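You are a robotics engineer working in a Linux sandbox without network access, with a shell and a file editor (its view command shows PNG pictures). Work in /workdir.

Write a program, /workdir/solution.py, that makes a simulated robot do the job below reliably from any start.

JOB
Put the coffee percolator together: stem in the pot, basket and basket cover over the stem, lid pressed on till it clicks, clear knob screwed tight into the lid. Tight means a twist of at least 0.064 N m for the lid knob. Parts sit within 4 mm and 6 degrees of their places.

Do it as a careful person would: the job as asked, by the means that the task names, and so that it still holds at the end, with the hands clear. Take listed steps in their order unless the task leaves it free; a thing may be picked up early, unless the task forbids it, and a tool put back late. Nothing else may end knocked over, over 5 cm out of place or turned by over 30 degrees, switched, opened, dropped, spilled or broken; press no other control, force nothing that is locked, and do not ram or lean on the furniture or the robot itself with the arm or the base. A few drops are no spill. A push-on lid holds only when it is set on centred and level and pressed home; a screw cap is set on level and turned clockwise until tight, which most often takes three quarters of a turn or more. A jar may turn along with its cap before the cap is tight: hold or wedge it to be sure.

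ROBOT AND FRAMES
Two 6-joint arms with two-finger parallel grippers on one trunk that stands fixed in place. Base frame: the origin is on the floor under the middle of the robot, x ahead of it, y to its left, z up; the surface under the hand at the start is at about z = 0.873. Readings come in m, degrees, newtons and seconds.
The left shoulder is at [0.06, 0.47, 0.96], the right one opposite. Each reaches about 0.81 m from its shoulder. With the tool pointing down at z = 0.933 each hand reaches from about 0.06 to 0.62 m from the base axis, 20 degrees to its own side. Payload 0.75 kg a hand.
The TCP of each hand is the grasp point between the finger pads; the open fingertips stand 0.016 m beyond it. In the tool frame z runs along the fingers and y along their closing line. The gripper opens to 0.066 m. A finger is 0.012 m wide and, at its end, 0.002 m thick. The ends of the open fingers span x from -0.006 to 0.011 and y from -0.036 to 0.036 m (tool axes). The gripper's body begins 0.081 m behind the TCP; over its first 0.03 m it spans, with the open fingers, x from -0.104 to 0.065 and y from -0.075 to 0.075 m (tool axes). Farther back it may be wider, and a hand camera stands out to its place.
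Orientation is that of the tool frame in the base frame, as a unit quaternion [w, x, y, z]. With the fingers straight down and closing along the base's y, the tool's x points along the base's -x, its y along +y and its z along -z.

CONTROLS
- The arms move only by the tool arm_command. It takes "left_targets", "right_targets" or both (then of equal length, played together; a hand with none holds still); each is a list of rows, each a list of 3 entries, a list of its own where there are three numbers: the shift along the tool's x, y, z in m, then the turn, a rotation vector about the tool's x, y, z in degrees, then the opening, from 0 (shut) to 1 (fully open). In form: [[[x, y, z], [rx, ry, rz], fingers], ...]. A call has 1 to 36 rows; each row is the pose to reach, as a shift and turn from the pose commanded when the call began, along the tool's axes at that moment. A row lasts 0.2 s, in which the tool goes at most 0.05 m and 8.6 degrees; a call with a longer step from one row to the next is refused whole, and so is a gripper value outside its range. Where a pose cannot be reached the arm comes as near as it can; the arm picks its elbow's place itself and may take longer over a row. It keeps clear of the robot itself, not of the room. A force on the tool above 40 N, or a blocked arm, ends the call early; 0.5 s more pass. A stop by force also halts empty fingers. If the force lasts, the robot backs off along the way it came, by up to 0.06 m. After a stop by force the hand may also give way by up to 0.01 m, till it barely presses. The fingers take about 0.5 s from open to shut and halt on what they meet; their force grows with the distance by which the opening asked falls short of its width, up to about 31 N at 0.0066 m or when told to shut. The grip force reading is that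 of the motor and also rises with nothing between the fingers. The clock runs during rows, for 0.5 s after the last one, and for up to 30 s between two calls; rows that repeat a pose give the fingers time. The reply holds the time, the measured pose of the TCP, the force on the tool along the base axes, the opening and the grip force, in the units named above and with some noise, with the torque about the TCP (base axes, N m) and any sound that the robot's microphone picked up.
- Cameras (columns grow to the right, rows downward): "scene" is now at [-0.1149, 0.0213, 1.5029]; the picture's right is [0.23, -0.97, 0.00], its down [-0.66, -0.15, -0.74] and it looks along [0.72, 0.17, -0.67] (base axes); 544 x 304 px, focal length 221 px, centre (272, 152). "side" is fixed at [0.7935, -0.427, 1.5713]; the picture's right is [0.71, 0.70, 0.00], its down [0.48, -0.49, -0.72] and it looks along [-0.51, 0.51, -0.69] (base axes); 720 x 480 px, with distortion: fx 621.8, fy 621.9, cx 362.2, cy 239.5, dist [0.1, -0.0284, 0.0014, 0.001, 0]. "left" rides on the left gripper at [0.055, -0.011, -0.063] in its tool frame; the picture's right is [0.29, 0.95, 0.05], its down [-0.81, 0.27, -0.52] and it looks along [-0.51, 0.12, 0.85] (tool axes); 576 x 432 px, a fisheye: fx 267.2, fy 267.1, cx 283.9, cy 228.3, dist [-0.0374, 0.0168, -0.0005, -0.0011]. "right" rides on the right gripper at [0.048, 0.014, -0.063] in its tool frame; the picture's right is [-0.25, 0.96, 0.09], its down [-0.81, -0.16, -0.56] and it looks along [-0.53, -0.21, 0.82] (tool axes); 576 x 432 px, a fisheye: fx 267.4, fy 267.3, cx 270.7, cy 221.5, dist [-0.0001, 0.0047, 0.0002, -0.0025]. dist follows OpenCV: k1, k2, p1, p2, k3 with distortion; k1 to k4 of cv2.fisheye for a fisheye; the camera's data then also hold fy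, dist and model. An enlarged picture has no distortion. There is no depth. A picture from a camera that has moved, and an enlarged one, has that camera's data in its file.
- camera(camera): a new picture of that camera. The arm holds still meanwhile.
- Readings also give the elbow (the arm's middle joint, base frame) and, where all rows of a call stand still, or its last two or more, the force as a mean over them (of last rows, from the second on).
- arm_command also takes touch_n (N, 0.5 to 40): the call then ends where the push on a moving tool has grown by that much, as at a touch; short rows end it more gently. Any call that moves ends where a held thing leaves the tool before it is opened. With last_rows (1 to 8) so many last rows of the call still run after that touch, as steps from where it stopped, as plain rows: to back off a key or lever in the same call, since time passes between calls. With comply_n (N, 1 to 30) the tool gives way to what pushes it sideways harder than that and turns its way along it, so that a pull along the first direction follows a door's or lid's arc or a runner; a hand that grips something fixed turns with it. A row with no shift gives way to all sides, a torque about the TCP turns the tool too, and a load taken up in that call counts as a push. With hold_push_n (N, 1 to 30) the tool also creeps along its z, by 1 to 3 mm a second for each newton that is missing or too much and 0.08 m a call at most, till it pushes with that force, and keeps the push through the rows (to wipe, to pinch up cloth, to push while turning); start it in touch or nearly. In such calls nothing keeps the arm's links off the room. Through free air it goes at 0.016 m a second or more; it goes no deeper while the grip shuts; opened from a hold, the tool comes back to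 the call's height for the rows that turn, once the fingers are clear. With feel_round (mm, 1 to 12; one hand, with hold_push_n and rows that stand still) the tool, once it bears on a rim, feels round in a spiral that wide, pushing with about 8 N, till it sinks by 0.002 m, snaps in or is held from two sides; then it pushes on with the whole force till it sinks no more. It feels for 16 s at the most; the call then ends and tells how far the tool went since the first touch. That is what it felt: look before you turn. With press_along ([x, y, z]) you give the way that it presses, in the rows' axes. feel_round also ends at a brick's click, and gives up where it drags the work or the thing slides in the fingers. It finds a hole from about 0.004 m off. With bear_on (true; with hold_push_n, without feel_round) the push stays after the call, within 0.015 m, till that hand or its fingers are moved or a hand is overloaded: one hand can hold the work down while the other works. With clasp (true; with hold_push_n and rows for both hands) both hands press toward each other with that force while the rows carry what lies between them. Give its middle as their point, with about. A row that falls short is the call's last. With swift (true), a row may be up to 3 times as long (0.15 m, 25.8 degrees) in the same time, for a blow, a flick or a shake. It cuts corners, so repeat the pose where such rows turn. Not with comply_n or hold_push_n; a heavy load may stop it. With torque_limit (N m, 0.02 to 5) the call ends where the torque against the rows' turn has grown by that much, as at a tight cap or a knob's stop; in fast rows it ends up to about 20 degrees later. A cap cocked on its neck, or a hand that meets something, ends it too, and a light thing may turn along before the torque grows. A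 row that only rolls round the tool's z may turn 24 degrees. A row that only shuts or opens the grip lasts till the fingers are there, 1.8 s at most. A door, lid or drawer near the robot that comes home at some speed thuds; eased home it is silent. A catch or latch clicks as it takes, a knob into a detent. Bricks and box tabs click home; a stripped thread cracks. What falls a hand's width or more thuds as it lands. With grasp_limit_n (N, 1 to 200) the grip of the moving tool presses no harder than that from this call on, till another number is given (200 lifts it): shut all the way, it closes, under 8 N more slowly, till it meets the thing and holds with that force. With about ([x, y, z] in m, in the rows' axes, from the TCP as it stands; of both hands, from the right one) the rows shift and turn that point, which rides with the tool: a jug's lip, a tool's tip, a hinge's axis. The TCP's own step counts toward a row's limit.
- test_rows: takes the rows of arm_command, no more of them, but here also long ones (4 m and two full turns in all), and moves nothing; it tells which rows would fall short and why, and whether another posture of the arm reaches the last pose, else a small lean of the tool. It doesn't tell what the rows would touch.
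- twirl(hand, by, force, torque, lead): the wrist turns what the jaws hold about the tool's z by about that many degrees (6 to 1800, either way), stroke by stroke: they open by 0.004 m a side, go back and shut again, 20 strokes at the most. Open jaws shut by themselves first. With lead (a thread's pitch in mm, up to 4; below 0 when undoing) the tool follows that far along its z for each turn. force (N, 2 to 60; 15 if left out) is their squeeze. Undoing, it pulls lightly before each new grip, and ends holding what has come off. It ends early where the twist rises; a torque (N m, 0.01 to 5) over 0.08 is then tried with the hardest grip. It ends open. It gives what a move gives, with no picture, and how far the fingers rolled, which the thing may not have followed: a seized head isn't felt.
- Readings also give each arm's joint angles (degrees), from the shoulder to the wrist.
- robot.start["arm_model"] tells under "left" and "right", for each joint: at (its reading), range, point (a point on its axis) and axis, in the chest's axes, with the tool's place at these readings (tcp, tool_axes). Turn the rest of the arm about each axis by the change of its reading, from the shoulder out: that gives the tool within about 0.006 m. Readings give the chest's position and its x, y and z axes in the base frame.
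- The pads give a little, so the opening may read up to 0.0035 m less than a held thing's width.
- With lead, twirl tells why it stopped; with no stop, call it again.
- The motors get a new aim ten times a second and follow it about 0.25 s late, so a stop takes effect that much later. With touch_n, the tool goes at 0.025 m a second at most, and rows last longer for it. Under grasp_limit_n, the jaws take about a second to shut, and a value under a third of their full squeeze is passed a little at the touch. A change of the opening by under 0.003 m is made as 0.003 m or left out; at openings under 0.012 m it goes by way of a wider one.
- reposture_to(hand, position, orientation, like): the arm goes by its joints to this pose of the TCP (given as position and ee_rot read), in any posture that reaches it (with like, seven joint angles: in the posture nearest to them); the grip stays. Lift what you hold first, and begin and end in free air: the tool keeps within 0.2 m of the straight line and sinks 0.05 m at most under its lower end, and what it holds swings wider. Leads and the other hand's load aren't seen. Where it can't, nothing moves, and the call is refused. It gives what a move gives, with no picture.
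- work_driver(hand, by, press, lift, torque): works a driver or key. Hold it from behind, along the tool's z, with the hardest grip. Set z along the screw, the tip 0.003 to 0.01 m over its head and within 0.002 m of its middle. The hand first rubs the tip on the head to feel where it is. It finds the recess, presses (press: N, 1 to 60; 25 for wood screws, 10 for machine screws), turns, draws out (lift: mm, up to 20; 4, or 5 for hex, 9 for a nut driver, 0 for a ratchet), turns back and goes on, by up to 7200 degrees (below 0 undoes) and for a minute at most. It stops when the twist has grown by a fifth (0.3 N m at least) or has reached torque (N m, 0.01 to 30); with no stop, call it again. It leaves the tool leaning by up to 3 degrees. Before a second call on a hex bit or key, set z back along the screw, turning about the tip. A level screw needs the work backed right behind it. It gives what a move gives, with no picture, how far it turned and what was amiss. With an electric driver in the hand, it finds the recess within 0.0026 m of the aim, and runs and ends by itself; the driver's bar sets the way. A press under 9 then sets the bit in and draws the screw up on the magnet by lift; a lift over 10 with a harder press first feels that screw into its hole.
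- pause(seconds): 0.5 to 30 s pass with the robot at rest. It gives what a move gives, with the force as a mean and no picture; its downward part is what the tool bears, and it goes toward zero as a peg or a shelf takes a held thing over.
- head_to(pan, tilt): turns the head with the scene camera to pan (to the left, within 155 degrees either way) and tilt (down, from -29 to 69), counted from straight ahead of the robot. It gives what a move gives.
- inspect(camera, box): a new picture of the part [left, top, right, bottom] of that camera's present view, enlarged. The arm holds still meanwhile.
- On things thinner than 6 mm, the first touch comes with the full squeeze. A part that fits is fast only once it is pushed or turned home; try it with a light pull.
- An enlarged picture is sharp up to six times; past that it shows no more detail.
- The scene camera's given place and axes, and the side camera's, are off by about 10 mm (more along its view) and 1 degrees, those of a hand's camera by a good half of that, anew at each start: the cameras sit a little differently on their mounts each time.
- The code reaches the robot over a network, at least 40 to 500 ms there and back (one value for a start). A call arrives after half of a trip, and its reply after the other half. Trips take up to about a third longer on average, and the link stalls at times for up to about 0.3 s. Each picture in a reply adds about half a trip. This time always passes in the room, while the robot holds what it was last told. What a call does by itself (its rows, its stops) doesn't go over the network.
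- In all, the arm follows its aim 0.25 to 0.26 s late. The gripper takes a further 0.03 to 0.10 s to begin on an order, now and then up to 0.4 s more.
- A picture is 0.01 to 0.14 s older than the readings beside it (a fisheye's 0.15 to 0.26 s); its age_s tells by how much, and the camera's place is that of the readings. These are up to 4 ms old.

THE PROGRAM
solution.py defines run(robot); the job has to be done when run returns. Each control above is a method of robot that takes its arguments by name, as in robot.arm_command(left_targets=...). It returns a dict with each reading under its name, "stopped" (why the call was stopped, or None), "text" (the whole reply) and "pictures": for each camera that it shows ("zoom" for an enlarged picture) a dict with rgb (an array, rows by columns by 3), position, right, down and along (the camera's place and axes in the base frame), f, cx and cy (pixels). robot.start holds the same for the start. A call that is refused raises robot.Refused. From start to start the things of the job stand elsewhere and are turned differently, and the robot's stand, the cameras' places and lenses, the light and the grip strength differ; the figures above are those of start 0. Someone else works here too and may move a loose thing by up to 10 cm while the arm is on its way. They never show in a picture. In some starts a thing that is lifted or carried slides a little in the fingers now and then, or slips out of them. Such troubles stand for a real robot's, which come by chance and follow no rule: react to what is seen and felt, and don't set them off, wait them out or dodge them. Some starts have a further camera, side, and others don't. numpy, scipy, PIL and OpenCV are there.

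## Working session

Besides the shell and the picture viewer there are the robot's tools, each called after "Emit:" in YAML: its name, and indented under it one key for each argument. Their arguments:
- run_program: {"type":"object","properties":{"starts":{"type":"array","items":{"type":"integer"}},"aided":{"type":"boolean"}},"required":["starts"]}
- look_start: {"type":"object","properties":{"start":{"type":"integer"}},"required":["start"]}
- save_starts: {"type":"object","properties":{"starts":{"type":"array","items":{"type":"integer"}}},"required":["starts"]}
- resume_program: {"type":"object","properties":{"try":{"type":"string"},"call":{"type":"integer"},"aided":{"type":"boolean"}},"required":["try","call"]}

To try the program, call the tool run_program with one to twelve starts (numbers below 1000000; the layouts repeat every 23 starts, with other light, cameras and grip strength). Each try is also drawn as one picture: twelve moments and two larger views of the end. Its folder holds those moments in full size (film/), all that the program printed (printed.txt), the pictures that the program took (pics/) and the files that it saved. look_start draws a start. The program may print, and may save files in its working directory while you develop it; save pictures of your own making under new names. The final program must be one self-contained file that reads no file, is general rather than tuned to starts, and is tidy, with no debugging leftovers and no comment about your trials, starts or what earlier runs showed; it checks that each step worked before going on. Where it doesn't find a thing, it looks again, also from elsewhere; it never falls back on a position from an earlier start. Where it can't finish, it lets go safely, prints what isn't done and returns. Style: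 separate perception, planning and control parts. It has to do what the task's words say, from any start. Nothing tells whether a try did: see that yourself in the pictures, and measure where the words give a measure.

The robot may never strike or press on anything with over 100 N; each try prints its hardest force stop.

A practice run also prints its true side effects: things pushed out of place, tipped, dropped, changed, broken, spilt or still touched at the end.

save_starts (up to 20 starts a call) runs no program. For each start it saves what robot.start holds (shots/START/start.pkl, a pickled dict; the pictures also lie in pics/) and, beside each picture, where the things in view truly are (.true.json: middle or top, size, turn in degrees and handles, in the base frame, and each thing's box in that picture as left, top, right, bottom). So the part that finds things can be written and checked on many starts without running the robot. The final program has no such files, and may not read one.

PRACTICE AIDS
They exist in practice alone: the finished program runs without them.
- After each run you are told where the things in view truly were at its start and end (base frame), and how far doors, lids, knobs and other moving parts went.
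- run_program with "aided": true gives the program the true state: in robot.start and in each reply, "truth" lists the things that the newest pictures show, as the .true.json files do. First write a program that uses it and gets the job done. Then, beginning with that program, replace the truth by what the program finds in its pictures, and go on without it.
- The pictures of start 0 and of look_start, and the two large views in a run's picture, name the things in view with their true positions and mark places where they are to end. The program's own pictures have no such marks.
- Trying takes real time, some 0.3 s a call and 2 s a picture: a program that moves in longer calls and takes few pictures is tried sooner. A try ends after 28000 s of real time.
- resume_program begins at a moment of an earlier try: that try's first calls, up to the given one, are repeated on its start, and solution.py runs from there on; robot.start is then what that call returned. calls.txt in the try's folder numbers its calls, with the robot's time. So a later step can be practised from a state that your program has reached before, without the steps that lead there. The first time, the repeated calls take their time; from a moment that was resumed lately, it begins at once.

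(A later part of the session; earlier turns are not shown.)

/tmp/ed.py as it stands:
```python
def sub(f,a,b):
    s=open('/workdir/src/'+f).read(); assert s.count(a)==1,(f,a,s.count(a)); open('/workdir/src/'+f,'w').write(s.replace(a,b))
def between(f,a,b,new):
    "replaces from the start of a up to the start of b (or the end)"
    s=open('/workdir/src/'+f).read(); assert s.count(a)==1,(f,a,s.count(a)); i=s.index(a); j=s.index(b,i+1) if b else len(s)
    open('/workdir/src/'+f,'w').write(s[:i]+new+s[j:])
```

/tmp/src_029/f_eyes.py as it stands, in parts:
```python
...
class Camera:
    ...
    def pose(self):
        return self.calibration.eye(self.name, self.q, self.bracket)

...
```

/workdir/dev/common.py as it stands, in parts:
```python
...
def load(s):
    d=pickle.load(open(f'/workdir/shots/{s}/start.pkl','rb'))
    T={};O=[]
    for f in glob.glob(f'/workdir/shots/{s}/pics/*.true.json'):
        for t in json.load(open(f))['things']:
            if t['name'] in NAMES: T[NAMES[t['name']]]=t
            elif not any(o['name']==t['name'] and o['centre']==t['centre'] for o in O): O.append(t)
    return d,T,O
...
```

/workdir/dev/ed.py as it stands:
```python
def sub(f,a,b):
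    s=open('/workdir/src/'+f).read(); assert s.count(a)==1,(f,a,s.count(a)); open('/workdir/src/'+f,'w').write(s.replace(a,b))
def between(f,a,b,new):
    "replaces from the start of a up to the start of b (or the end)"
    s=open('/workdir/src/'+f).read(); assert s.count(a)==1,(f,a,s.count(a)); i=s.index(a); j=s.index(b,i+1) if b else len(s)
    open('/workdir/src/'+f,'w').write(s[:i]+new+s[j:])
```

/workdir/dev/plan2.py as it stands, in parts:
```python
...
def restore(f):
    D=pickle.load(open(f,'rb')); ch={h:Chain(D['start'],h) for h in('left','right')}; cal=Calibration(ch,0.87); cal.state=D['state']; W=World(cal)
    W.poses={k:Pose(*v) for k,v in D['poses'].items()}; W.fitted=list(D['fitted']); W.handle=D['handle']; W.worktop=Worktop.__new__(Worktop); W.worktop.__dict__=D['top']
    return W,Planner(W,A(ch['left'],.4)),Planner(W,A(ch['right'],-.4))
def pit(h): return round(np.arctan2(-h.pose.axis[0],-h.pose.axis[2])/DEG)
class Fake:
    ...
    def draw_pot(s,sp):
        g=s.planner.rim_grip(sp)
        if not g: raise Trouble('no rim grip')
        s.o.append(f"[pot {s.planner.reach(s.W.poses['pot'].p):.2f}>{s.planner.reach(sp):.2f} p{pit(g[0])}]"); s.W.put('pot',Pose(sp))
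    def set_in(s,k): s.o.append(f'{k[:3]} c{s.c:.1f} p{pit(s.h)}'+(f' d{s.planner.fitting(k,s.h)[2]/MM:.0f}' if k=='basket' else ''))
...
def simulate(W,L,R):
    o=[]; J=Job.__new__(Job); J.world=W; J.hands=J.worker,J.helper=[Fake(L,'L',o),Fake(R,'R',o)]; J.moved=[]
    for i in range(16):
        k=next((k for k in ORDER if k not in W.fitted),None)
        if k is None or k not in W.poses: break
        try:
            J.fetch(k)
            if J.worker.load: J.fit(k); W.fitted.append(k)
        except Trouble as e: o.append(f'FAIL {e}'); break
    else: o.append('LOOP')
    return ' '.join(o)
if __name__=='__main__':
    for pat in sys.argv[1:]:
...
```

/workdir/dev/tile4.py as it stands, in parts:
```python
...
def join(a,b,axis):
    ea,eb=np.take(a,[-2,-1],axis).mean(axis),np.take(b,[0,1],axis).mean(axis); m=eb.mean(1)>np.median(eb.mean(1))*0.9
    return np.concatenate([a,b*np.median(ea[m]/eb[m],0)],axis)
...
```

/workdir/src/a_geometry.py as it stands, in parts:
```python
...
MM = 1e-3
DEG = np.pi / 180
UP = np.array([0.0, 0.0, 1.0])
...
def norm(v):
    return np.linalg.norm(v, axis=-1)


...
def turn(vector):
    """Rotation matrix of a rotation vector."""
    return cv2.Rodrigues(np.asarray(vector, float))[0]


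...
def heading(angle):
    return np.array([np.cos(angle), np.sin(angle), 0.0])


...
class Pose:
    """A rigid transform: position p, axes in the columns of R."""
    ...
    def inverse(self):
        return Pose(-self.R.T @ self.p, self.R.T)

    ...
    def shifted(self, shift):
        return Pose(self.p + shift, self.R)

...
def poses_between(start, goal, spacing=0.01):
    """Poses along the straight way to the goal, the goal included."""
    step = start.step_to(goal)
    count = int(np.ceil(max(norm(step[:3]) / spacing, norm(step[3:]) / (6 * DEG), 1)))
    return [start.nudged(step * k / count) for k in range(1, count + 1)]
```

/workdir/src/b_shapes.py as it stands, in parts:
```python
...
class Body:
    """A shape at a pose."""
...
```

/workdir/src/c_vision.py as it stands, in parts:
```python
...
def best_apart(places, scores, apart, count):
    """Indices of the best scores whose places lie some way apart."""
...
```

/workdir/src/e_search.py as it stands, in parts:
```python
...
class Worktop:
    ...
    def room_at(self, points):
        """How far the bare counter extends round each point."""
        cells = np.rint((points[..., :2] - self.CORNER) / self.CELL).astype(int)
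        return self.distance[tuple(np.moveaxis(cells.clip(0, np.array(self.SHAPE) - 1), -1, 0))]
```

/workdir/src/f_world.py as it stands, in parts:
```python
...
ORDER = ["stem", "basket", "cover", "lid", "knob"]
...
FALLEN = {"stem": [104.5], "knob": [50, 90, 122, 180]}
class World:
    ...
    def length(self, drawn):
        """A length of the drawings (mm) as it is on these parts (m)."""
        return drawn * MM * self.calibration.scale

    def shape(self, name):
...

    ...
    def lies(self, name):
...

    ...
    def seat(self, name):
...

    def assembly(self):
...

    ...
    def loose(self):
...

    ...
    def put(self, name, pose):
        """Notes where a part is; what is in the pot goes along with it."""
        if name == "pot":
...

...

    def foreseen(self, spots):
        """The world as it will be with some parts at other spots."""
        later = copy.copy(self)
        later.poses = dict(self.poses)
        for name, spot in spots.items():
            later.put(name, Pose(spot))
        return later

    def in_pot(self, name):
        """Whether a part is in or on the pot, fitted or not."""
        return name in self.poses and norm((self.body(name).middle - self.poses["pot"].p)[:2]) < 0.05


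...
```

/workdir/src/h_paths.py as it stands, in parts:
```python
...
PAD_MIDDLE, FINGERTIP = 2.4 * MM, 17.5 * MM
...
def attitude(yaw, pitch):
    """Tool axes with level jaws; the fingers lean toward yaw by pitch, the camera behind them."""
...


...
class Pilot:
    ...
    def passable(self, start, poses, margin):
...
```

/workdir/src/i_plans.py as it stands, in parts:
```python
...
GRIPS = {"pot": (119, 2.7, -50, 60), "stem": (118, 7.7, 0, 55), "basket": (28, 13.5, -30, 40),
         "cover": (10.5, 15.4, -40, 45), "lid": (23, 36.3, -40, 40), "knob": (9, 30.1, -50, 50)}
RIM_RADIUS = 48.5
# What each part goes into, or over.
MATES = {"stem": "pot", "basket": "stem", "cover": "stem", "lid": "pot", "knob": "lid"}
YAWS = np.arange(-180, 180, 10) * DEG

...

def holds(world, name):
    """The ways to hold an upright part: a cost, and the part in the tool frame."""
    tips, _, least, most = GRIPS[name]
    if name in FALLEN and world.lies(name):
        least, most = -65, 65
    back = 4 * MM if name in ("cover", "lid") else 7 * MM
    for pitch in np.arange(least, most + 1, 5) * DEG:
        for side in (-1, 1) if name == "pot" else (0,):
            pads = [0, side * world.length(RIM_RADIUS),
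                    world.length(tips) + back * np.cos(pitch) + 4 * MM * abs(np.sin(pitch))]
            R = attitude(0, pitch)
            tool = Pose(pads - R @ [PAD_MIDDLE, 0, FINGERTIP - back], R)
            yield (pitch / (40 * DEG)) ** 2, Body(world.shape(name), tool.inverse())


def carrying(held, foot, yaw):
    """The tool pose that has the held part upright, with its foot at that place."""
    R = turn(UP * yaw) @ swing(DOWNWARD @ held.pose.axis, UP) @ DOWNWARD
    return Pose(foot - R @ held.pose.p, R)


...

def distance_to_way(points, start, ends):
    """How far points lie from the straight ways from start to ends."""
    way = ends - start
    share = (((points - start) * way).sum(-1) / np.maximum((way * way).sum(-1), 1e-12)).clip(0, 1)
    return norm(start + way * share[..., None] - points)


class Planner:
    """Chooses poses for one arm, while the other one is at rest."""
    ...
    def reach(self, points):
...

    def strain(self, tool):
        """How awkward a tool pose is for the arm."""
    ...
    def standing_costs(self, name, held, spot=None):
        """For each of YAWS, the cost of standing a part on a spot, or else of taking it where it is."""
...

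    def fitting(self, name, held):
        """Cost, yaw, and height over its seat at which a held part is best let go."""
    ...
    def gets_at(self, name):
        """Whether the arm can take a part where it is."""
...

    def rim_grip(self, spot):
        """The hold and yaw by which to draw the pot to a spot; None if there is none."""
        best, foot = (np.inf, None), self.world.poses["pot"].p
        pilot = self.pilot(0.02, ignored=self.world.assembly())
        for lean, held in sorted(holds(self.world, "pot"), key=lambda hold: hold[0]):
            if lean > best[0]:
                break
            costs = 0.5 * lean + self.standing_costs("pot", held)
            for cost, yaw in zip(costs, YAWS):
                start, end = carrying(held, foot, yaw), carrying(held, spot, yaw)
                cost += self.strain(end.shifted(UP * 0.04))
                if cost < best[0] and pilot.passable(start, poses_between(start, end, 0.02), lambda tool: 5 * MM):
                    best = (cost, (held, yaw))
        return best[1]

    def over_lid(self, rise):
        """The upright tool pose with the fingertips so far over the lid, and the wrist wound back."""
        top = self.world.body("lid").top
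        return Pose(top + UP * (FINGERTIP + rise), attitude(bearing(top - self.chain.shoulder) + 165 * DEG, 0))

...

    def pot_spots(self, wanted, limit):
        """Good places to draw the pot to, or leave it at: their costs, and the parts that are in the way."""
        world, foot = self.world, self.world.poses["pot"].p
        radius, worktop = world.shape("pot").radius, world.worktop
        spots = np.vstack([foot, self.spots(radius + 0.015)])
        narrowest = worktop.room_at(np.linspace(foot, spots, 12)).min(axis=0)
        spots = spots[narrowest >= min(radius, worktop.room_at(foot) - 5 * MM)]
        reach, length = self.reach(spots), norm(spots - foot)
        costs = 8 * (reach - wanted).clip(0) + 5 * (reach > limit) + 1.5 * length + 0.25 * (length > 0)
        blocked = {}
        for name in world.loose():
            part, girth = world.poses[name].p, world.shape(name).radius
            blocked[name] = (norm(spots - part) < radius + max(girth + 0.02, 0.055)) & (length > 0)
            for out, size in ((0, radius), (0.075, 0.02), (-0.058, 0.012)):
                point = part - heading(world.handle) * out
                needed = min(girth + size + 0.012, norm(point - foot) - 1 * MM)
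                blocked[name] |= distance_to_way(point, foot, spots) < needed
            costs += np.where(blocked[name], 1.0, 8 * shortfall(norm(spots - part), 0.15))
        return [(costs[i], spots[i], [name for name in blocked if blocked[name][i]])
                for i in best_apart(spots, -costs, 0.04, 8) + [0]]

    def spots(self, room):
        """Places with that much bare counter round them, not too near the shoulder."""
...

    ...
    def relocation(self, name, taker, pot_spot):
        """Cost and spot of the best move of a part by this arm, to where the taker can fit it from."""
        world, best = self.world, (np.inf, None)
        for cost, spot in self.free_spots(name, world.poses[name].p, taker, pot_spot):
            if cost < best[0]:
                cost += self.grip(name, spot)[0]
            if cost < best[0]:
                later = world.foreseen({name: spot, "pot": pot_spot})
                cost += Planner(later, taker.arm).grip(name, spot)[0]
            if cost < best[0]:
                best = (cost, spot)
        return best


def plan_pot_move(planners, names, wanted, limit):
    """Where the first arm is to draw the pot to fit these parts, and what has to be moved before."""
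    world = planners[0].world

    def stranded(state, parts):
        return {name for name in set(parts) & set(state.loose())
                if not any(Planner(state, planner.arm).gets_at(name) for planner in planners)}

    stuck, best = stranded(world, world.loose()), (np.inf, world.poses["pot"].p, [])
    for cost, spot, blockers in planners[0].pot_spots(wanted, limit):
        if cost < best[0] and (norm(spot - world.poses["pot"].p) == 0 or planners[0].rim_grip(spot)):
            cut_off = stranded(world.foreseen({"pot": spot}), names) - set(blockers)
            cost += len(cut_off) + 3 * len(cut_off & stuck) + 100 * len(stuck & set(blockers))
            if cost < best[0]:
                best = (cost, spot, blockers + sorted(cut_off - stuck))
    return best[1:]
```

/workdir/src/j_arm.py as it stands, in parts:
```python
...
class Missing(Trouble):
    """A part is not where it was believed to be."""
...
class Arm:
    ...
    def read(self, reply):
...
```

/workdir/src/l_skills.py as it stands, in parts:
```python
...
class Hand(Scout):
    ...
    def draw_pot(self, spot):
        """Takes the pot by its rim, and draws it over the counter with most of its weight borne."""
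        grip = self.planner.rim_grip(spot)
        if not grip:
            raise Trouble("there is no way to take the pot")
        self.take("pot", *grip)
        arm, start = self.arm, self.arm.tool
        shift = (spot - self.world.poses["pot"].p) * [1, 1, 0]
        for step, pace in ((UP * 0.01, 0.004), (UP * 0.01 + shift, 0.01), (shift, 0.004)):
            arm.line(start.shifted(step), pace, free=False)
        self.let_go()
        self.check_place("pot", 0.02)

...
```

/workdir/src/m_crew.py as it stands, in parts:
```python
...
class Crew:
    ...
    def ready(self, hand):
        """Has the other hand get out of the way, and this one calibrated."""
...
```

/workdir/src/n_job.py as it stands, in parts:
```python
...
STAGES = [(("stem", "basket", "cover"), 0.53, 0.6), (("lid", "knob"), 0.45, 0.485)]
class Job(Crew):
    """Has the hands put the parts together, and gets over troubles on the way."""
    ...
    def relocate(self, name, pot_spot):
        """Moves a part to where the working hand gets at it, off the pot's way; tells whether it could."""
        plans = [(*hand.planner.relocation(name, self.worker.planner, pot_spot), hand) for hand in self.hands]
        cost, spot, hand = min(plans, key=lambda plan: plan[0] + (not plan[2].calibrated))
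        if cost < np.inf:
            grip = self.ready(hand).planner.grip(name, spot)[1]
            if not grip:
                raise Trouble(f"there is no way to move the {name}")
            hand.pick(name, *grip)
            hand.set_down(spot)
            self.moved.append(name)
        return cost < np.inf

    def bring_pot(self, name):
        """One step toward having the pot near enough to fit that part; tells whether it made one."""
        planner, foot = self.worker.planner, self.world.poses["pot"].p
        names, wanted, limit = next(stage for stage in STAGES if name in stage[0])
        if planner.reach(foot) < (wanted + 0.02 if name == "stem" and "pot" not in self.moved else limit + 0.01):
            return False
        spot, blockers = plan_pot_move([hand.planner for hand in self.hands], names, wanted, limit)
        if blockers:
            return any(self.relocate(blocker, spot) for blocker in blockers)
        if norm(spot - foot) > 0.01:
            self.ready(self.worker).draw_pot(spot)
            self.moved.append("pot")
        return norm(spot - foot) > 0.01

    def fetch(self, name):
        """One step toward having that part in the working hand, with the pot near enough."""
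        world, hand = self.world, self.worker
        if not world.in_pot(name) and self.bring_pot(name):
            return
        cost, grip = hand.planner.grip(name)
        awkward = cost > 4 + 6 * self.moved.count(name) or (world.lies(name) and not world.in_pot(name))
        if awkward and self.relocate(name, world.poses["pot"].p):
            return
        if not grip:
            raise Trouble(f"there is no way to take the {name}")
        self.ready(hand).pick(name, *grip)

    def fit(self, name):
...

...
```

View /workdir/view/m.png

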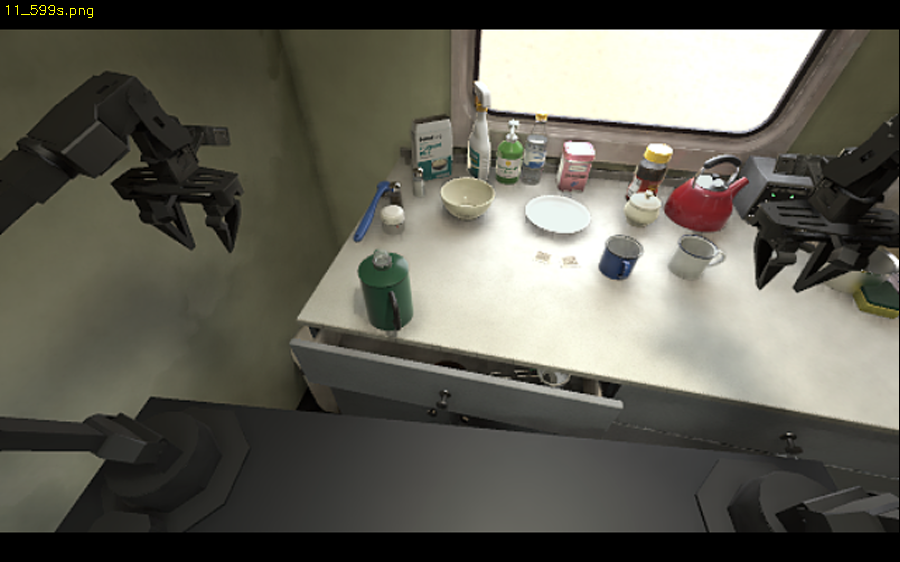

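```bash
cd /workdir/dev; python3 - <<'E'
from ed import *
between('i_plans.py','def holds(','def carrying(','''def holds(world, name):
    """The ways to hold a part: a cost, and the part in the tool frame."""
    tips, _, least, most = GRIPS[name]
    if name in FALLEN and world.lies(name):
        least, most = -65, 65
    back = 4 * MM if name in ("cover", "lid") else 7 * MM
    for pitch in np.arange(least, most + 1, 5) * DEG:
        R, height = attitude(0, pitch), world.length(tips) + back * np.cos(pitch) + 4 * MM * abs(np.sin(pitch))
        pads = [UP * height]
        if name == "pot":
            shallower = np.interp(pitch, [45 * DEG, 60 * DEG], [0, 7.5 * MM])
            pads = [np.array([0, side * world.length(RIM_RADIUS), height + shallower]) for side in (-1, 1)]
        for place in pads:
            tool = Pose(place - R @ [PAD_MIDDLE, 0, FINGERTIP - back], R)
            yield (pitch / (40 * DEG)) ** 2, Body(world.shape(name), tool.inverse())


''')
sub('i_plans.py','''        blocked = {}
''','''        for way in world.handle - np.array([0, 35 * DEG]):
            costs += 0.5 * (worktop.room_at(spots[:, None] + POT_OUTLINE @ turn(UP * way).T) == 0).sum(axis=1)
        blocked = {}
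''')
sub('i_plans.py','''RIM_RADIUS = 48.5
''','''RIM_RADIUS = 48.5
# Points round handle and spout; they are to stay over the counter, also when the pot turns along with the knob.
POT_OUTLINE = MM * np.array([(108, 0, 0), (95, 35, 0), (95, -35, 0), (-75, 0, 0)])
''')
between('i_plans.py','    def rim_grip(','    def over_lid(','''    def rim_grip(self, spot):
        """The cost of drawing the pot to a spot, and the hold and yaw for it; None if there is none."""
        best, foot = (np.inf, None), self.world.poses["pot"].p
        pilot = self.pilot(0.02, ignored=self.world.assembly())
        for lean, held in sorted(holds(self.world, "pot"), key=lambda hold: hold[0]):
            if lean > best[0]:
                break
            costs = 0.5 * lean + self.standing_costs("pot", held)
            for cost, yaw in zip(costs, YAWS):
                start, end = carrying(held, foot, yaw), carrying(held, spot, yaw)
                cost += self.strain(end.shifted(UP * 0.04))
                if cost < best[0] and pilot.passable(start, poses_between(start, end, 0.02), lambda tool: 5 * MM):
                    best = (cost, (held, yaw))
        return best

''')
between('i_plans.py','def plan_pot_move(',None,'''def plan_pot_move(planners, names, wanted, limit):
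    """Where the pot is to go for the first arm to fit these parts, which arm draws it, and what is moved before."""
    world, foot = planners[0].world, planners[0].world.poses["pot"].p

    def stranded(state, parts):
        return {name for name in set(parts) & set(state.loose())
                if not any(Planner(state, planner.arm).gets_at(name) for planner in planners)}

    stuck, best = stranded(world, world.loose()), (np.inf, foot, 0, [])
    for cost, spot, blockers in planners[0].pot_spots(wanted, limit):
        if cost < best[0]:
            efforts = [0.2 * planner.rim_grip(spot)[0] + rank if norm(spot - foot) else 0
                       for rank, planner in enumerate(planners)]
            cost += min(efforts)
        if cost < best[0]:
            cut_off = stranded(world.foreseen({"pot": spot}), names) - set(blockers)
            cost += len(cut_off) + 3 * len(cut_off & stuck) + 100 * len(stuck & set(blockers))
            if cost < best[0]:
                best = (cost, spot, np.argmin(efforts), blockers + sorted(cut_off - stuck))
    return best[1:]
''')
sub('l_skills.py','grip = self.planner.rim_grip(spot)','grip = self.planner.rim_grip(spot)[1]')
sub('n_job.py','spot, blockers = plan_pot_move','spot, mover, blockers = plan_pot_move')
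sub('n_job.py','self.ready(self.worker).draw_pot(spot)','self.ready(self.hands[mover]).draw_pot(spot)')
sub('n_job.py','if awkward and self.relocate(','if awkward and self.moved.count(name) < 4 and self.relocate(')
s=open('plan2.py').read().replace("g=s.planner.rim_grip(sp)\n","c,g=s.planner.rim_grip(sp)\n").replace('f"[pot {s','f"[{s.tag} pot c{c:.1f} {s'); open('plan2.py','w').write(s)
E
cat > /tmp/e.py <<'E'
import sys; sys.path.insert(0,'/workdir/dev')
from plan2 import *
for f in ('97/state_c081','42/state_c045','45/state_c051'):
    W,L,R=restore(f'/workdir/runs/030_start{f}.pkl'); foot=W.poses['pot'].p
    for P in (L,R)[:2-(f[:2]=='45')]:
        print('  reach %.3f'%P.reach(foot),[(pit(h),int(np.sign(h.pose.p[1])),round(float(c.min()),1)) for _,h in holds(W,'pot') if (c:=P.standing_costs('pot',h)).min()<99])
    print(simulate(W,L,R))
E
python3 /tmp/e.py; python3 plan2.py 030_start28; ./brief.sh 030 8 | grep -v "^\[.*SEEK_IN" | awk '/start(97|42|45)/{s=1;next} /^==/{s=0} !s'
```

```text
  reach 0.721 [(50, 1, 4.0), (55, 1, 2.7), (55, -1, 5.5), (60, 1, 2.2), (60, -1, 3.8)]
  reach 0.755 [(60, 1, 4.7), (60, -1, 4.8)]
[L pot c4.5 0.72>0.56 p60] ste c0.9 p35 bas c1.0 p25 d7 cov c0.9 p20 [L pot c0.2 0.56>0.44 p15] [R lid p10 >0.40,-0.02] lid c0.5 p20
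  reach 0.723 [(50, 1, 4.8), (50, -1, 4.9), (55, 1, 3.4), (55, -1, 3.4)]
  reach 0.818 []
[L pot c4.6 0.72>0.60 p55] ste c1.7 p45 [L basket p15 >0.46,0.22] bas c2.3 p35 d14 cov c1.4 p35 [L pot c0.4 0.60>0.45 p30] [R lid p10 >0.43,-0.07] lid c1.1 p35 kno c0.1 p10
  reach 0.743 [(55, -1, 5.6)]
[R pot c0.8 0.64>0.61 p35] ste c1.6 p45 bas c2.4 p35 d14 cov c1.4 p35 [L pot c0.5 0.60>0.47 p30] [R lid p15 >0.40,-0.02] lid c0.5 p20 kno c0.6 p30
start28 [L pot c0.5 0.63>0.55 p35] ste c0.8 p35 bas c0.9 p20 d0 cov c0.8 p20 [L pot c0.2 0.55>0.44 p15] [R lid p20 >0.40,0.03] lid c0.3 p10 FAIL there is no way to take the knob 19
== 030_start104 [322 602s] END 
[319 594s]   twists True 35 [6, 13, 9, 10, 7, 7, 6, 11, 7, 9, 8, 9, 10, 16, 29, 31]
== 030_start105 [232 452s] END 
[229 443s]   twists True 27 [4, 12, 9, 7, 7, 12, 6, 8, 9, 8, 10, 7, 10, 18, 30, 29]
== 030_start28 [294 599s] END 
[290 587s]   twists True 31 [12, 11, 12, 10, 10, 9, 8, 8, 10, 8, 13, 10, 15, 18, 26, 29]
== 030_start32 [250 450s] END 
[247 441s]   twists True 27 [12, 9, 5, 8, 11, 10, 9, 8, 11, 9, 13, 11, 11, 13, 21, 26]
== 030_start39 [235 447s] END 
[70 148s] TROUBLE the fingers do not get round the basket
[232 438s]   twists True 24 [3, 7, 9, 8, 9, 9, 7, 6, 10, 13, 9, 7, 8, 15, 19, 21]
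== 030_start40 [227 460s] END 
[224 452s]   twists True 25 [9, 9, 10, 13, 10, 12, 11, 13, 10, 12, 8, 8, 14, 18, 21, 25]
== 030_start44 [248 472s] END 
[245 461s]   twists True 30 [7, 6, 10, 10, 10, 6, 8, 7, 12, 12, 9, 8, 9, 13, 31, 35]
```

```bash
cd /workdir/dev; cat > /tmp/e.py <<'E'
import sys; sys.path.insert(0,'/workdir/dev')
from plan2 import *
W,L,R=restore(f'/workdir/runs/030_start28/state_survey.pkl'); simulate(W,L,R)
print(W.poses['pot'].p,W.poses['knob'].p,L.reach(W.poses['knob'].p),L.gets_at('knob'))
print([(pit(h),round(float(c.min()),1),L.fitting('knob',h)[0]) for _,h in holds(W,'knob') if (c:=L.standing_costs('knob',h)).min()<99])
W,L,R=restore(f'/workdir/runs/030_start28/state_c124.pkl'); print(W.poses['pot'].p,L.gets_at('knob'))
for c,s,b in L.pot_spots(.45,.485):
    P=Planner(W.foreseen({'pot':s}),L.arm); print(round(c,2),s,b,[(pit(h),round(float(c.min()),1)) for _,h in holds(W,'knob') if (c:=P.standing_costs('knob',h)).min()<99])
E
python3 /tmp/e.py; grep -A7 "TAKE left knob" ../runs/030_start28/log.txt | cut -c1-120; grep -B7 -A8 "get round" ../runs/030_start39/log.txt | cut -c1-120;  grep -B4 "get round" ../runs/029_start98/log.txt | cut -c1-120
```

```text
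[0.444 0.26  0.868] [0.691 0.128 0.868] 0.7179484984171944 False
[]
[0.389 0.045 0.868] True
0.53 [0.436 0.22  0.868] [] [(-45, 7.0), (-40, 9.1), (40, 9.2), (45, 6.9), (50, 6.3)]
0.58 [0.444 0.26  0.868] [] [(-45, 3.7), (-40, 7.8), (40, 9.2), (45, 4.6), (50, 2.4)]
0.64 [0.468 0.292 0.868] [] [(-45, 3.7), (-40, 7.8), (40, 9.2), (45, 4.6), (50, 2.0)]
0.69 [0.436 0.172 0.868] [] [(-45, 4.9), (-40, 7.8), (40, 9.2), (45, 4.7), (50, 6.3)]
0.78 [0.476 0.236 0.868] [] [(-45, 7.0), (-40, 7.8), (40, 9.2), (45, 5.1)]
1.16 [0.412 0.14  0.868] [] [(-45, 3.7), (-40, 7.8), (40, 9.2), (45, 4.6), (50, 2.0)]
1.62 [0.42  0.292 0.868] [] [(-45, 3.7), (-40, 7.8), (40, 9.2), (45, 4.6), (50, 2.0)]
5.92 [0.476 0.188 0.868] [] [(-45, 7.0), (-40, 9.1), (40, 9.2), (45, 6.9)]
6.7 [0.389 0.045 0.868] [] [(-45, 3.7), (-40, 7.8), (40, 9.2), (45, 4.6), (50, 2.0)]
[192 412s] TAKE left knob -0.17453292519943295
[194 423s]   v51 knob sc 0.63 sh 1.00 lk 0.90 r15 d [ 0.1 -0.4  0.4] tilt [-0.4  0.1]
[195 425s]   settle [ 0.5  0.  -0.8]
[196 427s]   settle [0.5 0.6 0.2]
[198 430s]   took gap 28.1 pitch 45 q [ 32.6  56.8  40.9 -21.7  42.   35.7]
[200 432s]   v52 knob sc 0.55 sh 0.85 lk 0.00 r8 d [-0.4 -0.6  0.2] tilt [-0.1 -0. ]
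[200 432s] SET_DOWN left [540. 292. 868.]
[203 443s]   v53 knob sc 0.57 sh 0.86 lk 0.00 r8 d [-0.   0.4  0. ] tilt [ 0.2 -0.2]
--
[207 450s] TAKE left knob -2.0943951023931953
[209 454s]   v55 knob sc 0.61 sh 1.00 lk 1.12 r15 d [ 0.2  0.2 -0.9] tilt [-0.1  0.3]
[210 456s]   settle [-0.6 -0.7 -0.4]
[215 463s]   settle [-1.5 -0.2 -1.7]
[217 465s]   took gap 28.4 pitch 0 q [ 20.1  35.   69.5   1.9  74.5 -98.8]
[219 467s]   v56 knob sc 0.48 sh 0.84 lk 0.04 r8 d [ 0.6 -0.9  1. ] tilt [-0.5 -0.2]
[219 467s] SET_IN left knob
[221 474s]   v57 lid sc 0.90 sh 0.90 lk 1.58 r15 d [-0.5  0.6 -0.5] tilt [-0.1  0.2]
[61 133s]   v18 pot sc 0.85 sh 0.83 lk 1.45 r15 d [-0.4 -0.   0.5] tilt [ 0.  -0.2]
[62 133s]   v19 stem sc 0.87 sh 0.48 lk 1.46 r8 d [ 0.9 -0.1  0.3] tilt [ 0.  -0.1]
[62 133s]   seated stem True
[62 133s] TAKE left basket -0.3490658503988659
[64 140s]   v20 basket sc 0.88 sh 0.95 lk 1.53 r15 d [0.5 0.5 0.6] tilt [ 0. -0.]
[65 142s]   settle [ 1.  -0.6  0.4]
[70 148s]   settle [-0.7 -1.1  3.6]
[70 148s] TROUBLE the fingers do not get round the basket
[70 148s] RECOVER 
[72 152s] TAKE left basket -0.3490658503988659
[74 154s]   v21 basket sc 0.86 sh 0.96 lk 1.50 r15 d [-0.3  0.8  0. ] tilt [0. 0.]
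[75 157s]   settle [-1.   0.8  0.7]
[77 160s]   settle [ 0.2  0.7 -0.5]
[79 163s]   took gap 11.6 pitch 20 q [ 50.7  35.2  69.2 -13.8  57.8  36.9]
[81 165s]   v22 basket sc 0.90 sh 0.73 lk 1.57 r8 d [-0.3 -0.4  0. ] tilt [0.  0.2]
[81 165s] SET_IN left basket
[144 258s] TAKE left knob 0.17453292519943295
[146 264s]   v44 knob sc 0.63 sh 1.00 lk 0.05 r15 d [ 0.7  2.6 -2.3] tilt [-0.2 -0.5]
[147 266s]   settle [-0.3 -1.8  1.1]
[152 274s]   settle [ 1.  -2.4  3. ]
[152 274s] TROUBLE the fingers do not get round the knob
```

```bash
cd /workdir/dev; python3 - <<'E'
from ed import *
between('f_world.py','    def foreseen(','    def in_pot(','''    def foreseen(self, spots, due):
        """The world as it will be with some parts at other spots, when that part is due."""
        later = copy.copy(self)
        later.poses = {**self.poses, **{name: Pose(spot) for name, spot in spots.items()}}
        later.fitted = ORDER[:ORDER.index(due)]
        later.poses.update({name: later.seat(name) for name in later.fitted})
        return later

''')
sub('i_plans.py','world.foreseen({name: spot, "pot": pot_spot})','world.foreseen({name: spot, "pot": pot_spot}, name)')
sub('i_plans.py','''    def pot_spots(self, wanted, limit):
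        """Good places to draw the pot to, or leave it at: their costs, and the parts that are in the way."""''','''    def pot_spots(self, wanted, limit, bearable):
        """The pot's place, and good ones to draw it to: their costs, and the parts that are in the way."""''')
sub('i_plans.py','''        return [(costs[i], spots[i], [name for name in blocked if blocked[name][i]])
                for i in best_apart(spots, -costs, 0.04, 8) + [0]]''','''        costs[0] *= reach[0] > bearable
        return [(costs[i], spots[i], [name for name in blocked if blocked[name][i]])
                for i in [0] + best_apart(spots, -costs, 0.04, 12)]''')
between('i_plans.py','def plan_pot_move(',None,'''def plan_pot_move(planners, names, reaches):
    """Where the pot is to go for the first arm to fit these parts, which arm draws it, and what is moved before."""
    world, foot = planners[0].world, planners[0].world.poses["pot"].p

    def stranded(state, name):
        return not any(Planner(state, planner.arm).gets_at(name) for planner in planners)

    stuck, best = {name for name in world.loose() if stranded(world, name)}, (np.inf, foot, 0, [])
    for cost, spot, blockers in planners[0].pot_spots(*reaches):
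        if cost < best[0]:
            efforts = [0.2 * planner.rim_grip(spot)[0] + rank if norm(spot - foot) else 0
                       for rank, planner in enumerate(planners)]
            cost += min(efforts)
        if cost < best[0]:
            cut_off = {name for name in set(names) & set(world.loose()) - set(blockers)
                       if stranded(world.foreseen({"pot": spot}, name), name)}
            cost += len(cut_off) + 3 * len(cut_off & stuck) + 100 * len(stuck & set(blockers))
            if cost < best[0]:
                best = (cost, spot, np.argmin(efforts), blockers + sorted(cut_off - stuck))
    return best[1:]
''')
between('n_job.py','        planner, foot = self.worker.planner','        if norm(spot - foot) > 0.01:','''        foot = self.world.poses["pot"].p
        names, wanted, limit = next(stage for stage in STAGES if name in stage[0])
        bearable = wanted + 0.02 if name == "stem" and "pot" not in self.moved else limit + 0.01
        spot, mover, blockers = plan_pot_move([hand.planner for hand in self.hands], names, (wanted, limit, bearable))
        if blockers:
            return any(self.relocate(blocker, spot) for blocker in blockers)
''')
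sub('n_job.py','if awkward and self.moved.count(name) < 4 and self.relocate(','if awkward and self.relocate(')
sub('n_job.py','''        plans = [(*hand.planner.relocation''','''        if self.moved.count(name) > 4:
            return False
        plans = [(*hand.planner.relocation''')
E
cat > mc.py <<'E'
"planner Monte Carlo: python3 mc.py first count  (seed = case number)"
from plan2 import *
import os
FILES={}
for f in sorted(glob.glob('/workdir/runs/*/state_survey.pkl')):
    D=pickle.load(open(f,'rb'))
    if len(D['poses'])==6 and 'distance' in D['top'] and f.split('/')[-2]>'024': FILES[int(f.split('start')[1].split('/')[0])%23]=f
def shove(W,k,rng,o):
    for _ in range(200):
        p=W.poses[k].p+heading(rng.uniform(-np.pi,np.pi))*rng.uniform(.04,.1)
        def discs(n,q): return [(q,W.shape(n).radius)]+([(q+heading(W.handle)*.075,.022),(q-heading(W.handle)*.055,.016)] if n=='pot' else [])
        if all(W.worktop.room_at(a)>r+.012 and all(norm(a-b)>r+s+.012 for n in W.poses if n!=k and n not in W.fitted for b,s in discs(n,W.poses[n].p)) for a,r in discs(k,p)):
            W.put(k,Pose(p)); o.append(f'<{k} {p[0]:.2f},{p[1]:.2f}>'); return
class Shaky(Fake):
    def pick(s,k,h,y):
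        if k in s.todo: s.todo.remove(k); shove(s.W,k,s.rng,s.o); raise Missing(k)
        super().pick(k,h,y)
    def draw_pot(s,sp):
        if 'pot' in s.todo and not s.W.fitted: s.todo.remove('pot'); shove(s.W,'pot',s.rng,s.o); raise Missing('pot')
        super().draw_pot(sp)
def case(n):
    rng=np.random.default_rng(n); lay=sorted(FILES)[n%len(FILES)]; W,L,R=restore(FILES[lay]); o=[]
    J=Job.__new__(Job); J.world=W; J.hands=J.worker,J.helper=[Shaky(L,'L',o),Shaky(R,'R',o)]; J.moved=[]
    todo=list(rng.choice(['pot','pot']+ORDER,2,replace=False)); todo=list(set(todo))
    for h in J.hands: h.todo,h.rng=todo,rng
    for i in range(24):
        k=next((k for k in ORDER if k not in W.fitted),None)
        if k is None:
            if L.chain.inverse(L.over_lid(0.028)) is None: o.append('FAIL turn')
            break
        try:
            J.fetch(k)
            if J.worker.load: J.fit(k); W.fitted.append(k)
        except Missing: pass
        except Trouble as e: o.append(f'FAIL {e}'); break
    else: o.append('FAIL loop')
    return J,f'{n} L{lay} '+' '.join(o)
if __name__=='__main__':
    for n in range(int(sys.argv[1]),int(sys.argv[1])+int(sys.argv[2])) if len(sys.argv)==3 else map(int,sys.argv[3:]):
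        t=time.time(); print(case(n)[1],round(time.time()-t),flush=True)
E
python3 -c "
from mc import *; print(sorted(FILES))"; export OMP_NUM_THREADS=1; (timeout 560 python3 mc.py 0 60 > /tmp/mc1.txt 2>&1 &) ; timeout 560 python3 mc.py 60 60 > /tmp/mc2.txt 2>&1; cat /tmp/mc[12].txt | wc -l; grep -h -E "FAIL|Error" /tmp/mc[12].txt | cut -c1-330
```

```text
[0, 1, 2, 3, 4, 5, 6, 7, 8, 9, 10, 11, 12, 13, 14, 15, 16, 17, 18, 19, 20, 21, 22]
64
74 L5 <pot 0.57,0.12> [L pot c0.4 0.62>0.56 p30] ste c1.1 p40 bas c1.0 p25 d7 cov c1.0 p25 [L pot c0.3 0.56>0.45 p20] [R lid p20 >0.40,0.03] lid c0.3 p10 <knob 0.76,0.16> FAIL there is no way to take the knob 32
```

```bash
cd /workdir && ls && wc -l src/*.py && cat dev/mk.sh && cat dev/brief.sh && cat dev/t_full.py
```

```text
__pycache__
dev
pics
runs
shots
solution.py
src
start0
view
   103 src/a_geometry.py
   195 src/b_shapes.py
   203 src/c_vision.py
   112 src/d_calibration.py
   127 src/e_search.py
    98 src/f_eyes.py
   124 src/f_world.py
    84 src/g_kinematics.py
   166 src/h_paths.py
   299 src/i_plans.py
   157 src/j_arm.py
   102 src/k_hand.py
   228 src/l_skills.py
   133 src/m_crew.py
   175 src/n_job.py
  2306 total
#!/bin/bash
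cd /workdir; : > solution.py
for f in src/*.py "$@"; do [ -s solution.py ] && printf '\n\n' >> solution.py; cat $f >> solution.py; done
python3 -m py_compile solution.py && wc -l solution.py
#!/bin/bash
# short digest of runs
for d in /workdir/runs/$1*; do echo "== $(basename $d) $(tail -1 $d/log.txt | cut -c1-60) $(tail -1 $d/printed.txt 2>/dev/null| cut -c1-100)"; grep -E "TROUBLE|!!|SEEK|RELOCATE|False|twists True" $d/log.txt | grep -vE "twists False|snap None|RELOCATE|TROUBLE.*was stopped|^.[23]. [0-9]*s. SEEK  knob" | cut -c1-130 | uniq -f2 | head -${2:-14}; done
trace(Scout,'calibrate','face'); trace(Job,'survey','seek','seek_in_pot','relocate','recover','put_aside')
trace(Hand,'take','set_down','draw_pot','set_in','let_go','seated','turn_knob','press_home','give_up_load')
def after(cls,n,fn):
    f=getattr(cls,n)
    def g(s,*a,**k):
        r=f(s,*a,**k); fn(s,r,*a); return r
    setattr(cls,n,g)
def pit(h): return round(np.arctan2(-h.pose.axis[0],-h.pose.axis[2])/DEG)
after(Arm,'settle',lambda s,r,*a:log('  settle',r/MM))
after(Hand,'take',lambda s,r,n,h,y:log('  took gap %.1f pitch %d'%(s.arm.gap/MM,pit(h)),'q',s.arm.q/DEG))
after(Hand,'lower',lambda s,r,e,d:log('  lower',r,'miss',s.arm.miss(e.shifted(-UP*d),s.held.pose.p)[:3]/MM,'depth %.1f'%(d/MM),'q',s.arm.q/DEG))
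after(Hand,'aim_for',lambda s,r,n,y:log('  aim',(r-s.world.poses['pot'].p)/MM,'potz %.1f'%((s.world.poses['pot'].p[2]-s.world.counter)/MM)))
after(Hand,'turn_knob',lambda s,r,t,f:log('  twists',r,len(t),[round(x*100) for x in t[-16:]]))
after(Hand,'seated',lambda s,r,n:log('  seated',n,r))
after(Scout,'face',lambda s,r,*a:r or log('  face False'))
after(Job,'survey',lambda s,r:dump(s,'survey'))
LAST=[0]; after(Camera,'look',lambda s,r,*a:LAST.__setitem__(0,r))
_examine=Scout.examine
def examine(s,name,place,tilts,reach):
    DEPTH[0]+=1; g=_examine(s,name,place,tilts,reach); DEPTH[0]-=1; v=LAST[0]; S=s.screens(name)
    snap(v,[g] if g else [],S,'exam_'+name); keep(v,'exam_'+name,name=name,scale=s.calibration.scale,place=place,tilts=tilts,reach=reach,screens=[flat(x) for x in S])
    log(f'  v{NP[0]} examine {name}',g and f'sc {g.score:.2f} sh {g.shown:.2f} {g.middle/MM} tilt {angle_between(UP,g.pose.axis)/DEG:.0f} way {bearing(g.pose.axis)/DEG:.0f}'); return g
Scout.examine=examine
_step=Job.step
def step(s):
    if s.surveyed and not any(h.load for h in s.hands) and not s.upset: dump(s,'c%03d'%CALLS[0])
    try: _step(s)
    except Trouble as e:
        if not getattr(e,'seen',0): log('TROUBLE',e)
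        raise
Job.step=step
_run=run
def run(robot):
    _run(Counting(robot)); log('END')
```

```bash
cd /workdir && cat src/n_job.py
```

```text
# ---------------------------------------------------------------------------
# The job
# ---------------------------------------------------------------------------

# The parts of each stage, and how far from the shoulder the pot should, and may, stand for them.
STAGES = [(("stem", "basket", "cover"), 0.53, 0.6), (("lid", "knob"), 0.45, 0.485)]


class Job(Crew):
    """Has the hands put the parts together, and gets over troubles on the way."""

    def __init__(self, robot):
        super().__init__(robot)
        self.missing, self.fallen, self.moved, self.twists = set(), set(), [], []
        self.surveyed = self.upset = self.tight = False

    def relocate(self, name, pot_spot):
        """Moves a part to where the working hand gets at it, off the pot's way; tells whether it could."""
        if self.moved.count(name) > 4:
            return False
        plans = [(*hand.planner.relocation(name, self.worker.planner, pot_spot), hand) for hand in self.hands]
        cost, spot, hand = min(plans, key=lambda plan: plan[0] + (not plan[2].calibrated))
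        if cost < np.inf:
            grip = self.ready(hand).planner.grip(name, spot)[1]
            if not grip:
                raise Trouble(f"there is no way to move the {name}")
            hand.pick(name, *grip)
            hand.set_down(spot)
            self.moved.append(name)
        return cost < np.inf

    def bring_pot(self, name):
        """One step toward having the pot near enough to fit that part; tells whether it made one."""
        foot = self.world.poses["pot"].p
        names, wanted, limit = next(stage for stage in STAGES if name in stage[0])
        bearable = wanted + 0.02 if name == "stem" and "pot" not in self.moved else limit + 0.01
        spot, mover, blockers = plan_pot_move([hand.planner for hand in self.hands], names, (wanted, limit, bearable))
        if blockers:
            return any(self.relocate(blocker, spot) for blocker in blockers)
        if norm(spot - foot) > 0.01:
            self.ready(self.hands[mover]).draw_pot(spot)
            self.moved.append("pot")
        return norm(spot - foot) > 0.01

    def fetch(self, name):
        """One step toward having that part in the working hand, with the pot near enough."""
        world, hand = self.world, self.worker
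        if not world.in_pot(name) and self.bring_pot(name):
            return
        cost, grip = hand.planner.grip(name)
        awkward = cost > 4 + 6 * self.moved.count(name) or (world.lies(name) and not world.in_pot(name))
        if awkward and self.relocate(name, world.poses["pot"].p):
            return
        if not grip:
            raise Trouble(f"there is no way to take the {name}")
        self.ready(hand).pick(name, *grip)

    def fit(self, name):
        self.worker.set_in(name)
        if name == "lid":
            self.worker.press_home()
        self.worker.let_go(0.06)

    def is_home(self, name):
        """Whether a part in the pot sits right. That is heard of the lid, and felt of the knob as it is turned."""
        world, hand = self.world, self.ready(self.worker)
        if name in ("lid", "knob"):
            if hand.lid_clicked():
                world.put(name, world.seat(name))
            return hand.lid_clicked()
        if norm(hand.arm.tool.p - world.body("pot").top) > 0.12:
            hand.face(world.body("pot").top, "pot")
        return hand.seated(name)

    def tighten(self):
        """One stroke on the knob. One that jams early, or never takes, is set in afresh."""
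        world, hand, twists = self.world, self.ready(self.worker), self.twists
        if not hand.grip_knob():
            del world.poses[world.fitted.pop()]
            self.fallen.add("knob")
            raise Missing("knob")
        tight = hand.turn_knob(twists, 9 if len(twists) < 3 * STROKE else 18)
        if len(twists) < HALF_TURN or (len(twists) >= 5 * STROKE and not tight):
            twists.clear()
            self.fetch(world.fitted.pop())
        elif tight:
            if not hand.lid_clicked():
                raise Trouble("the lid has come loose")
            self.tight = True

    def put_aside(self, hand):
        spot = hand.planner.resting_place(hand.load, hand.held, self.worker.planner)
        if spot is None:
            raise Trouble(f"there is no place to set the {hand.load} down")
        hand.set_down(spot)

    def recover(self):
        """After a trouble: notes what a hand has lost, and frees the hands, unless only the pot has moved."""
        world = self.world
        for hand in self.hands:
            name = hand.load
            if name and not hand.feels(name):
                self.missing.add(name)
                self.fallen.add(name)
                world.put(name, world.standing(hand.held_pose().p))
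                hand.load = hand.held = None
            if not hand.load:
                hand.back_off()
            elif name == "pot" or norm(hand.held_pose().p - world.seat(name).p) < 5 * MM:
                hand.give_up_load()
            elif not self.missing:
                self.put_aside(hand)
        self.upset = False

    def step(self):
        """Does the next thing that the state of the work calls for."""
        world = self.world
        name = next((name for name in ORDER if name not in world.fitted), None)
        if self.upset:
            self.recover()
        elif not self.surveyed:
            self.survey()
            self.surveyed = True
        elif self.missing or name not in [*world.poses, self.worker.load, None]:
            self.regain("pot" if "pot" in self.missing else min(self.missing, default=name))
        elif not name:
            self.tighten()
        elif self.worker.load:
            self.fit(name)
        elif world.in_pot(name) and self.is_home(name):
            world.fitted.append(name)
        else:
            self.fetch(name)

    def regain(self, name):
        if not self.seek(name, name in self.fallen):
            self.fallen.add(name)
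            raise Trouble(f"the {name} cannot be found")
        self.missing.discard(name)

    def assemble(self):
        """Works till the knob is tight or the same trouble keeps coming; returns the troubles met."""
        troubles = []
        for _ in range(120):
            try:
                self.step()
            except (Trouble, self.robot.Refused) as trouble:
                self.upset = True
                if isinstance(trouble, Missing):
                    self.missing.add(trouble.name)
                troubles.append(str(trouble))
            if self.tight or len(troubles) > 25 or (troubles and troubles.count(troubles[-1]) > 5):
                break
        return troubles

    def leave(self):
        """Sets down whatever is still held, and takes the hands clear."""
        for hand in self.hands:
            for release in (self.put_aside, Hand.give_up_load):
                with contextlib.suppress(Trouble, self.robot.Refused):
                    if hand.load:
                        release(hand)
            with contextlib.suppress(Trouble, self.robot.Refused):
                if self.first_view:
                    hand.back_off()
                    hand.park()


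def run(robot):
    job = Job(robot)
    troubles = job.assemble()
    job.leave()
    if not job.tight:
        undone = [f"the {name} is not fitted" for name in ORDER if name not in job.world.fitted]
        print("Not done:", "; ".join([*undone, "the knob is not screwed tight", *troubles[-1:]]))
```

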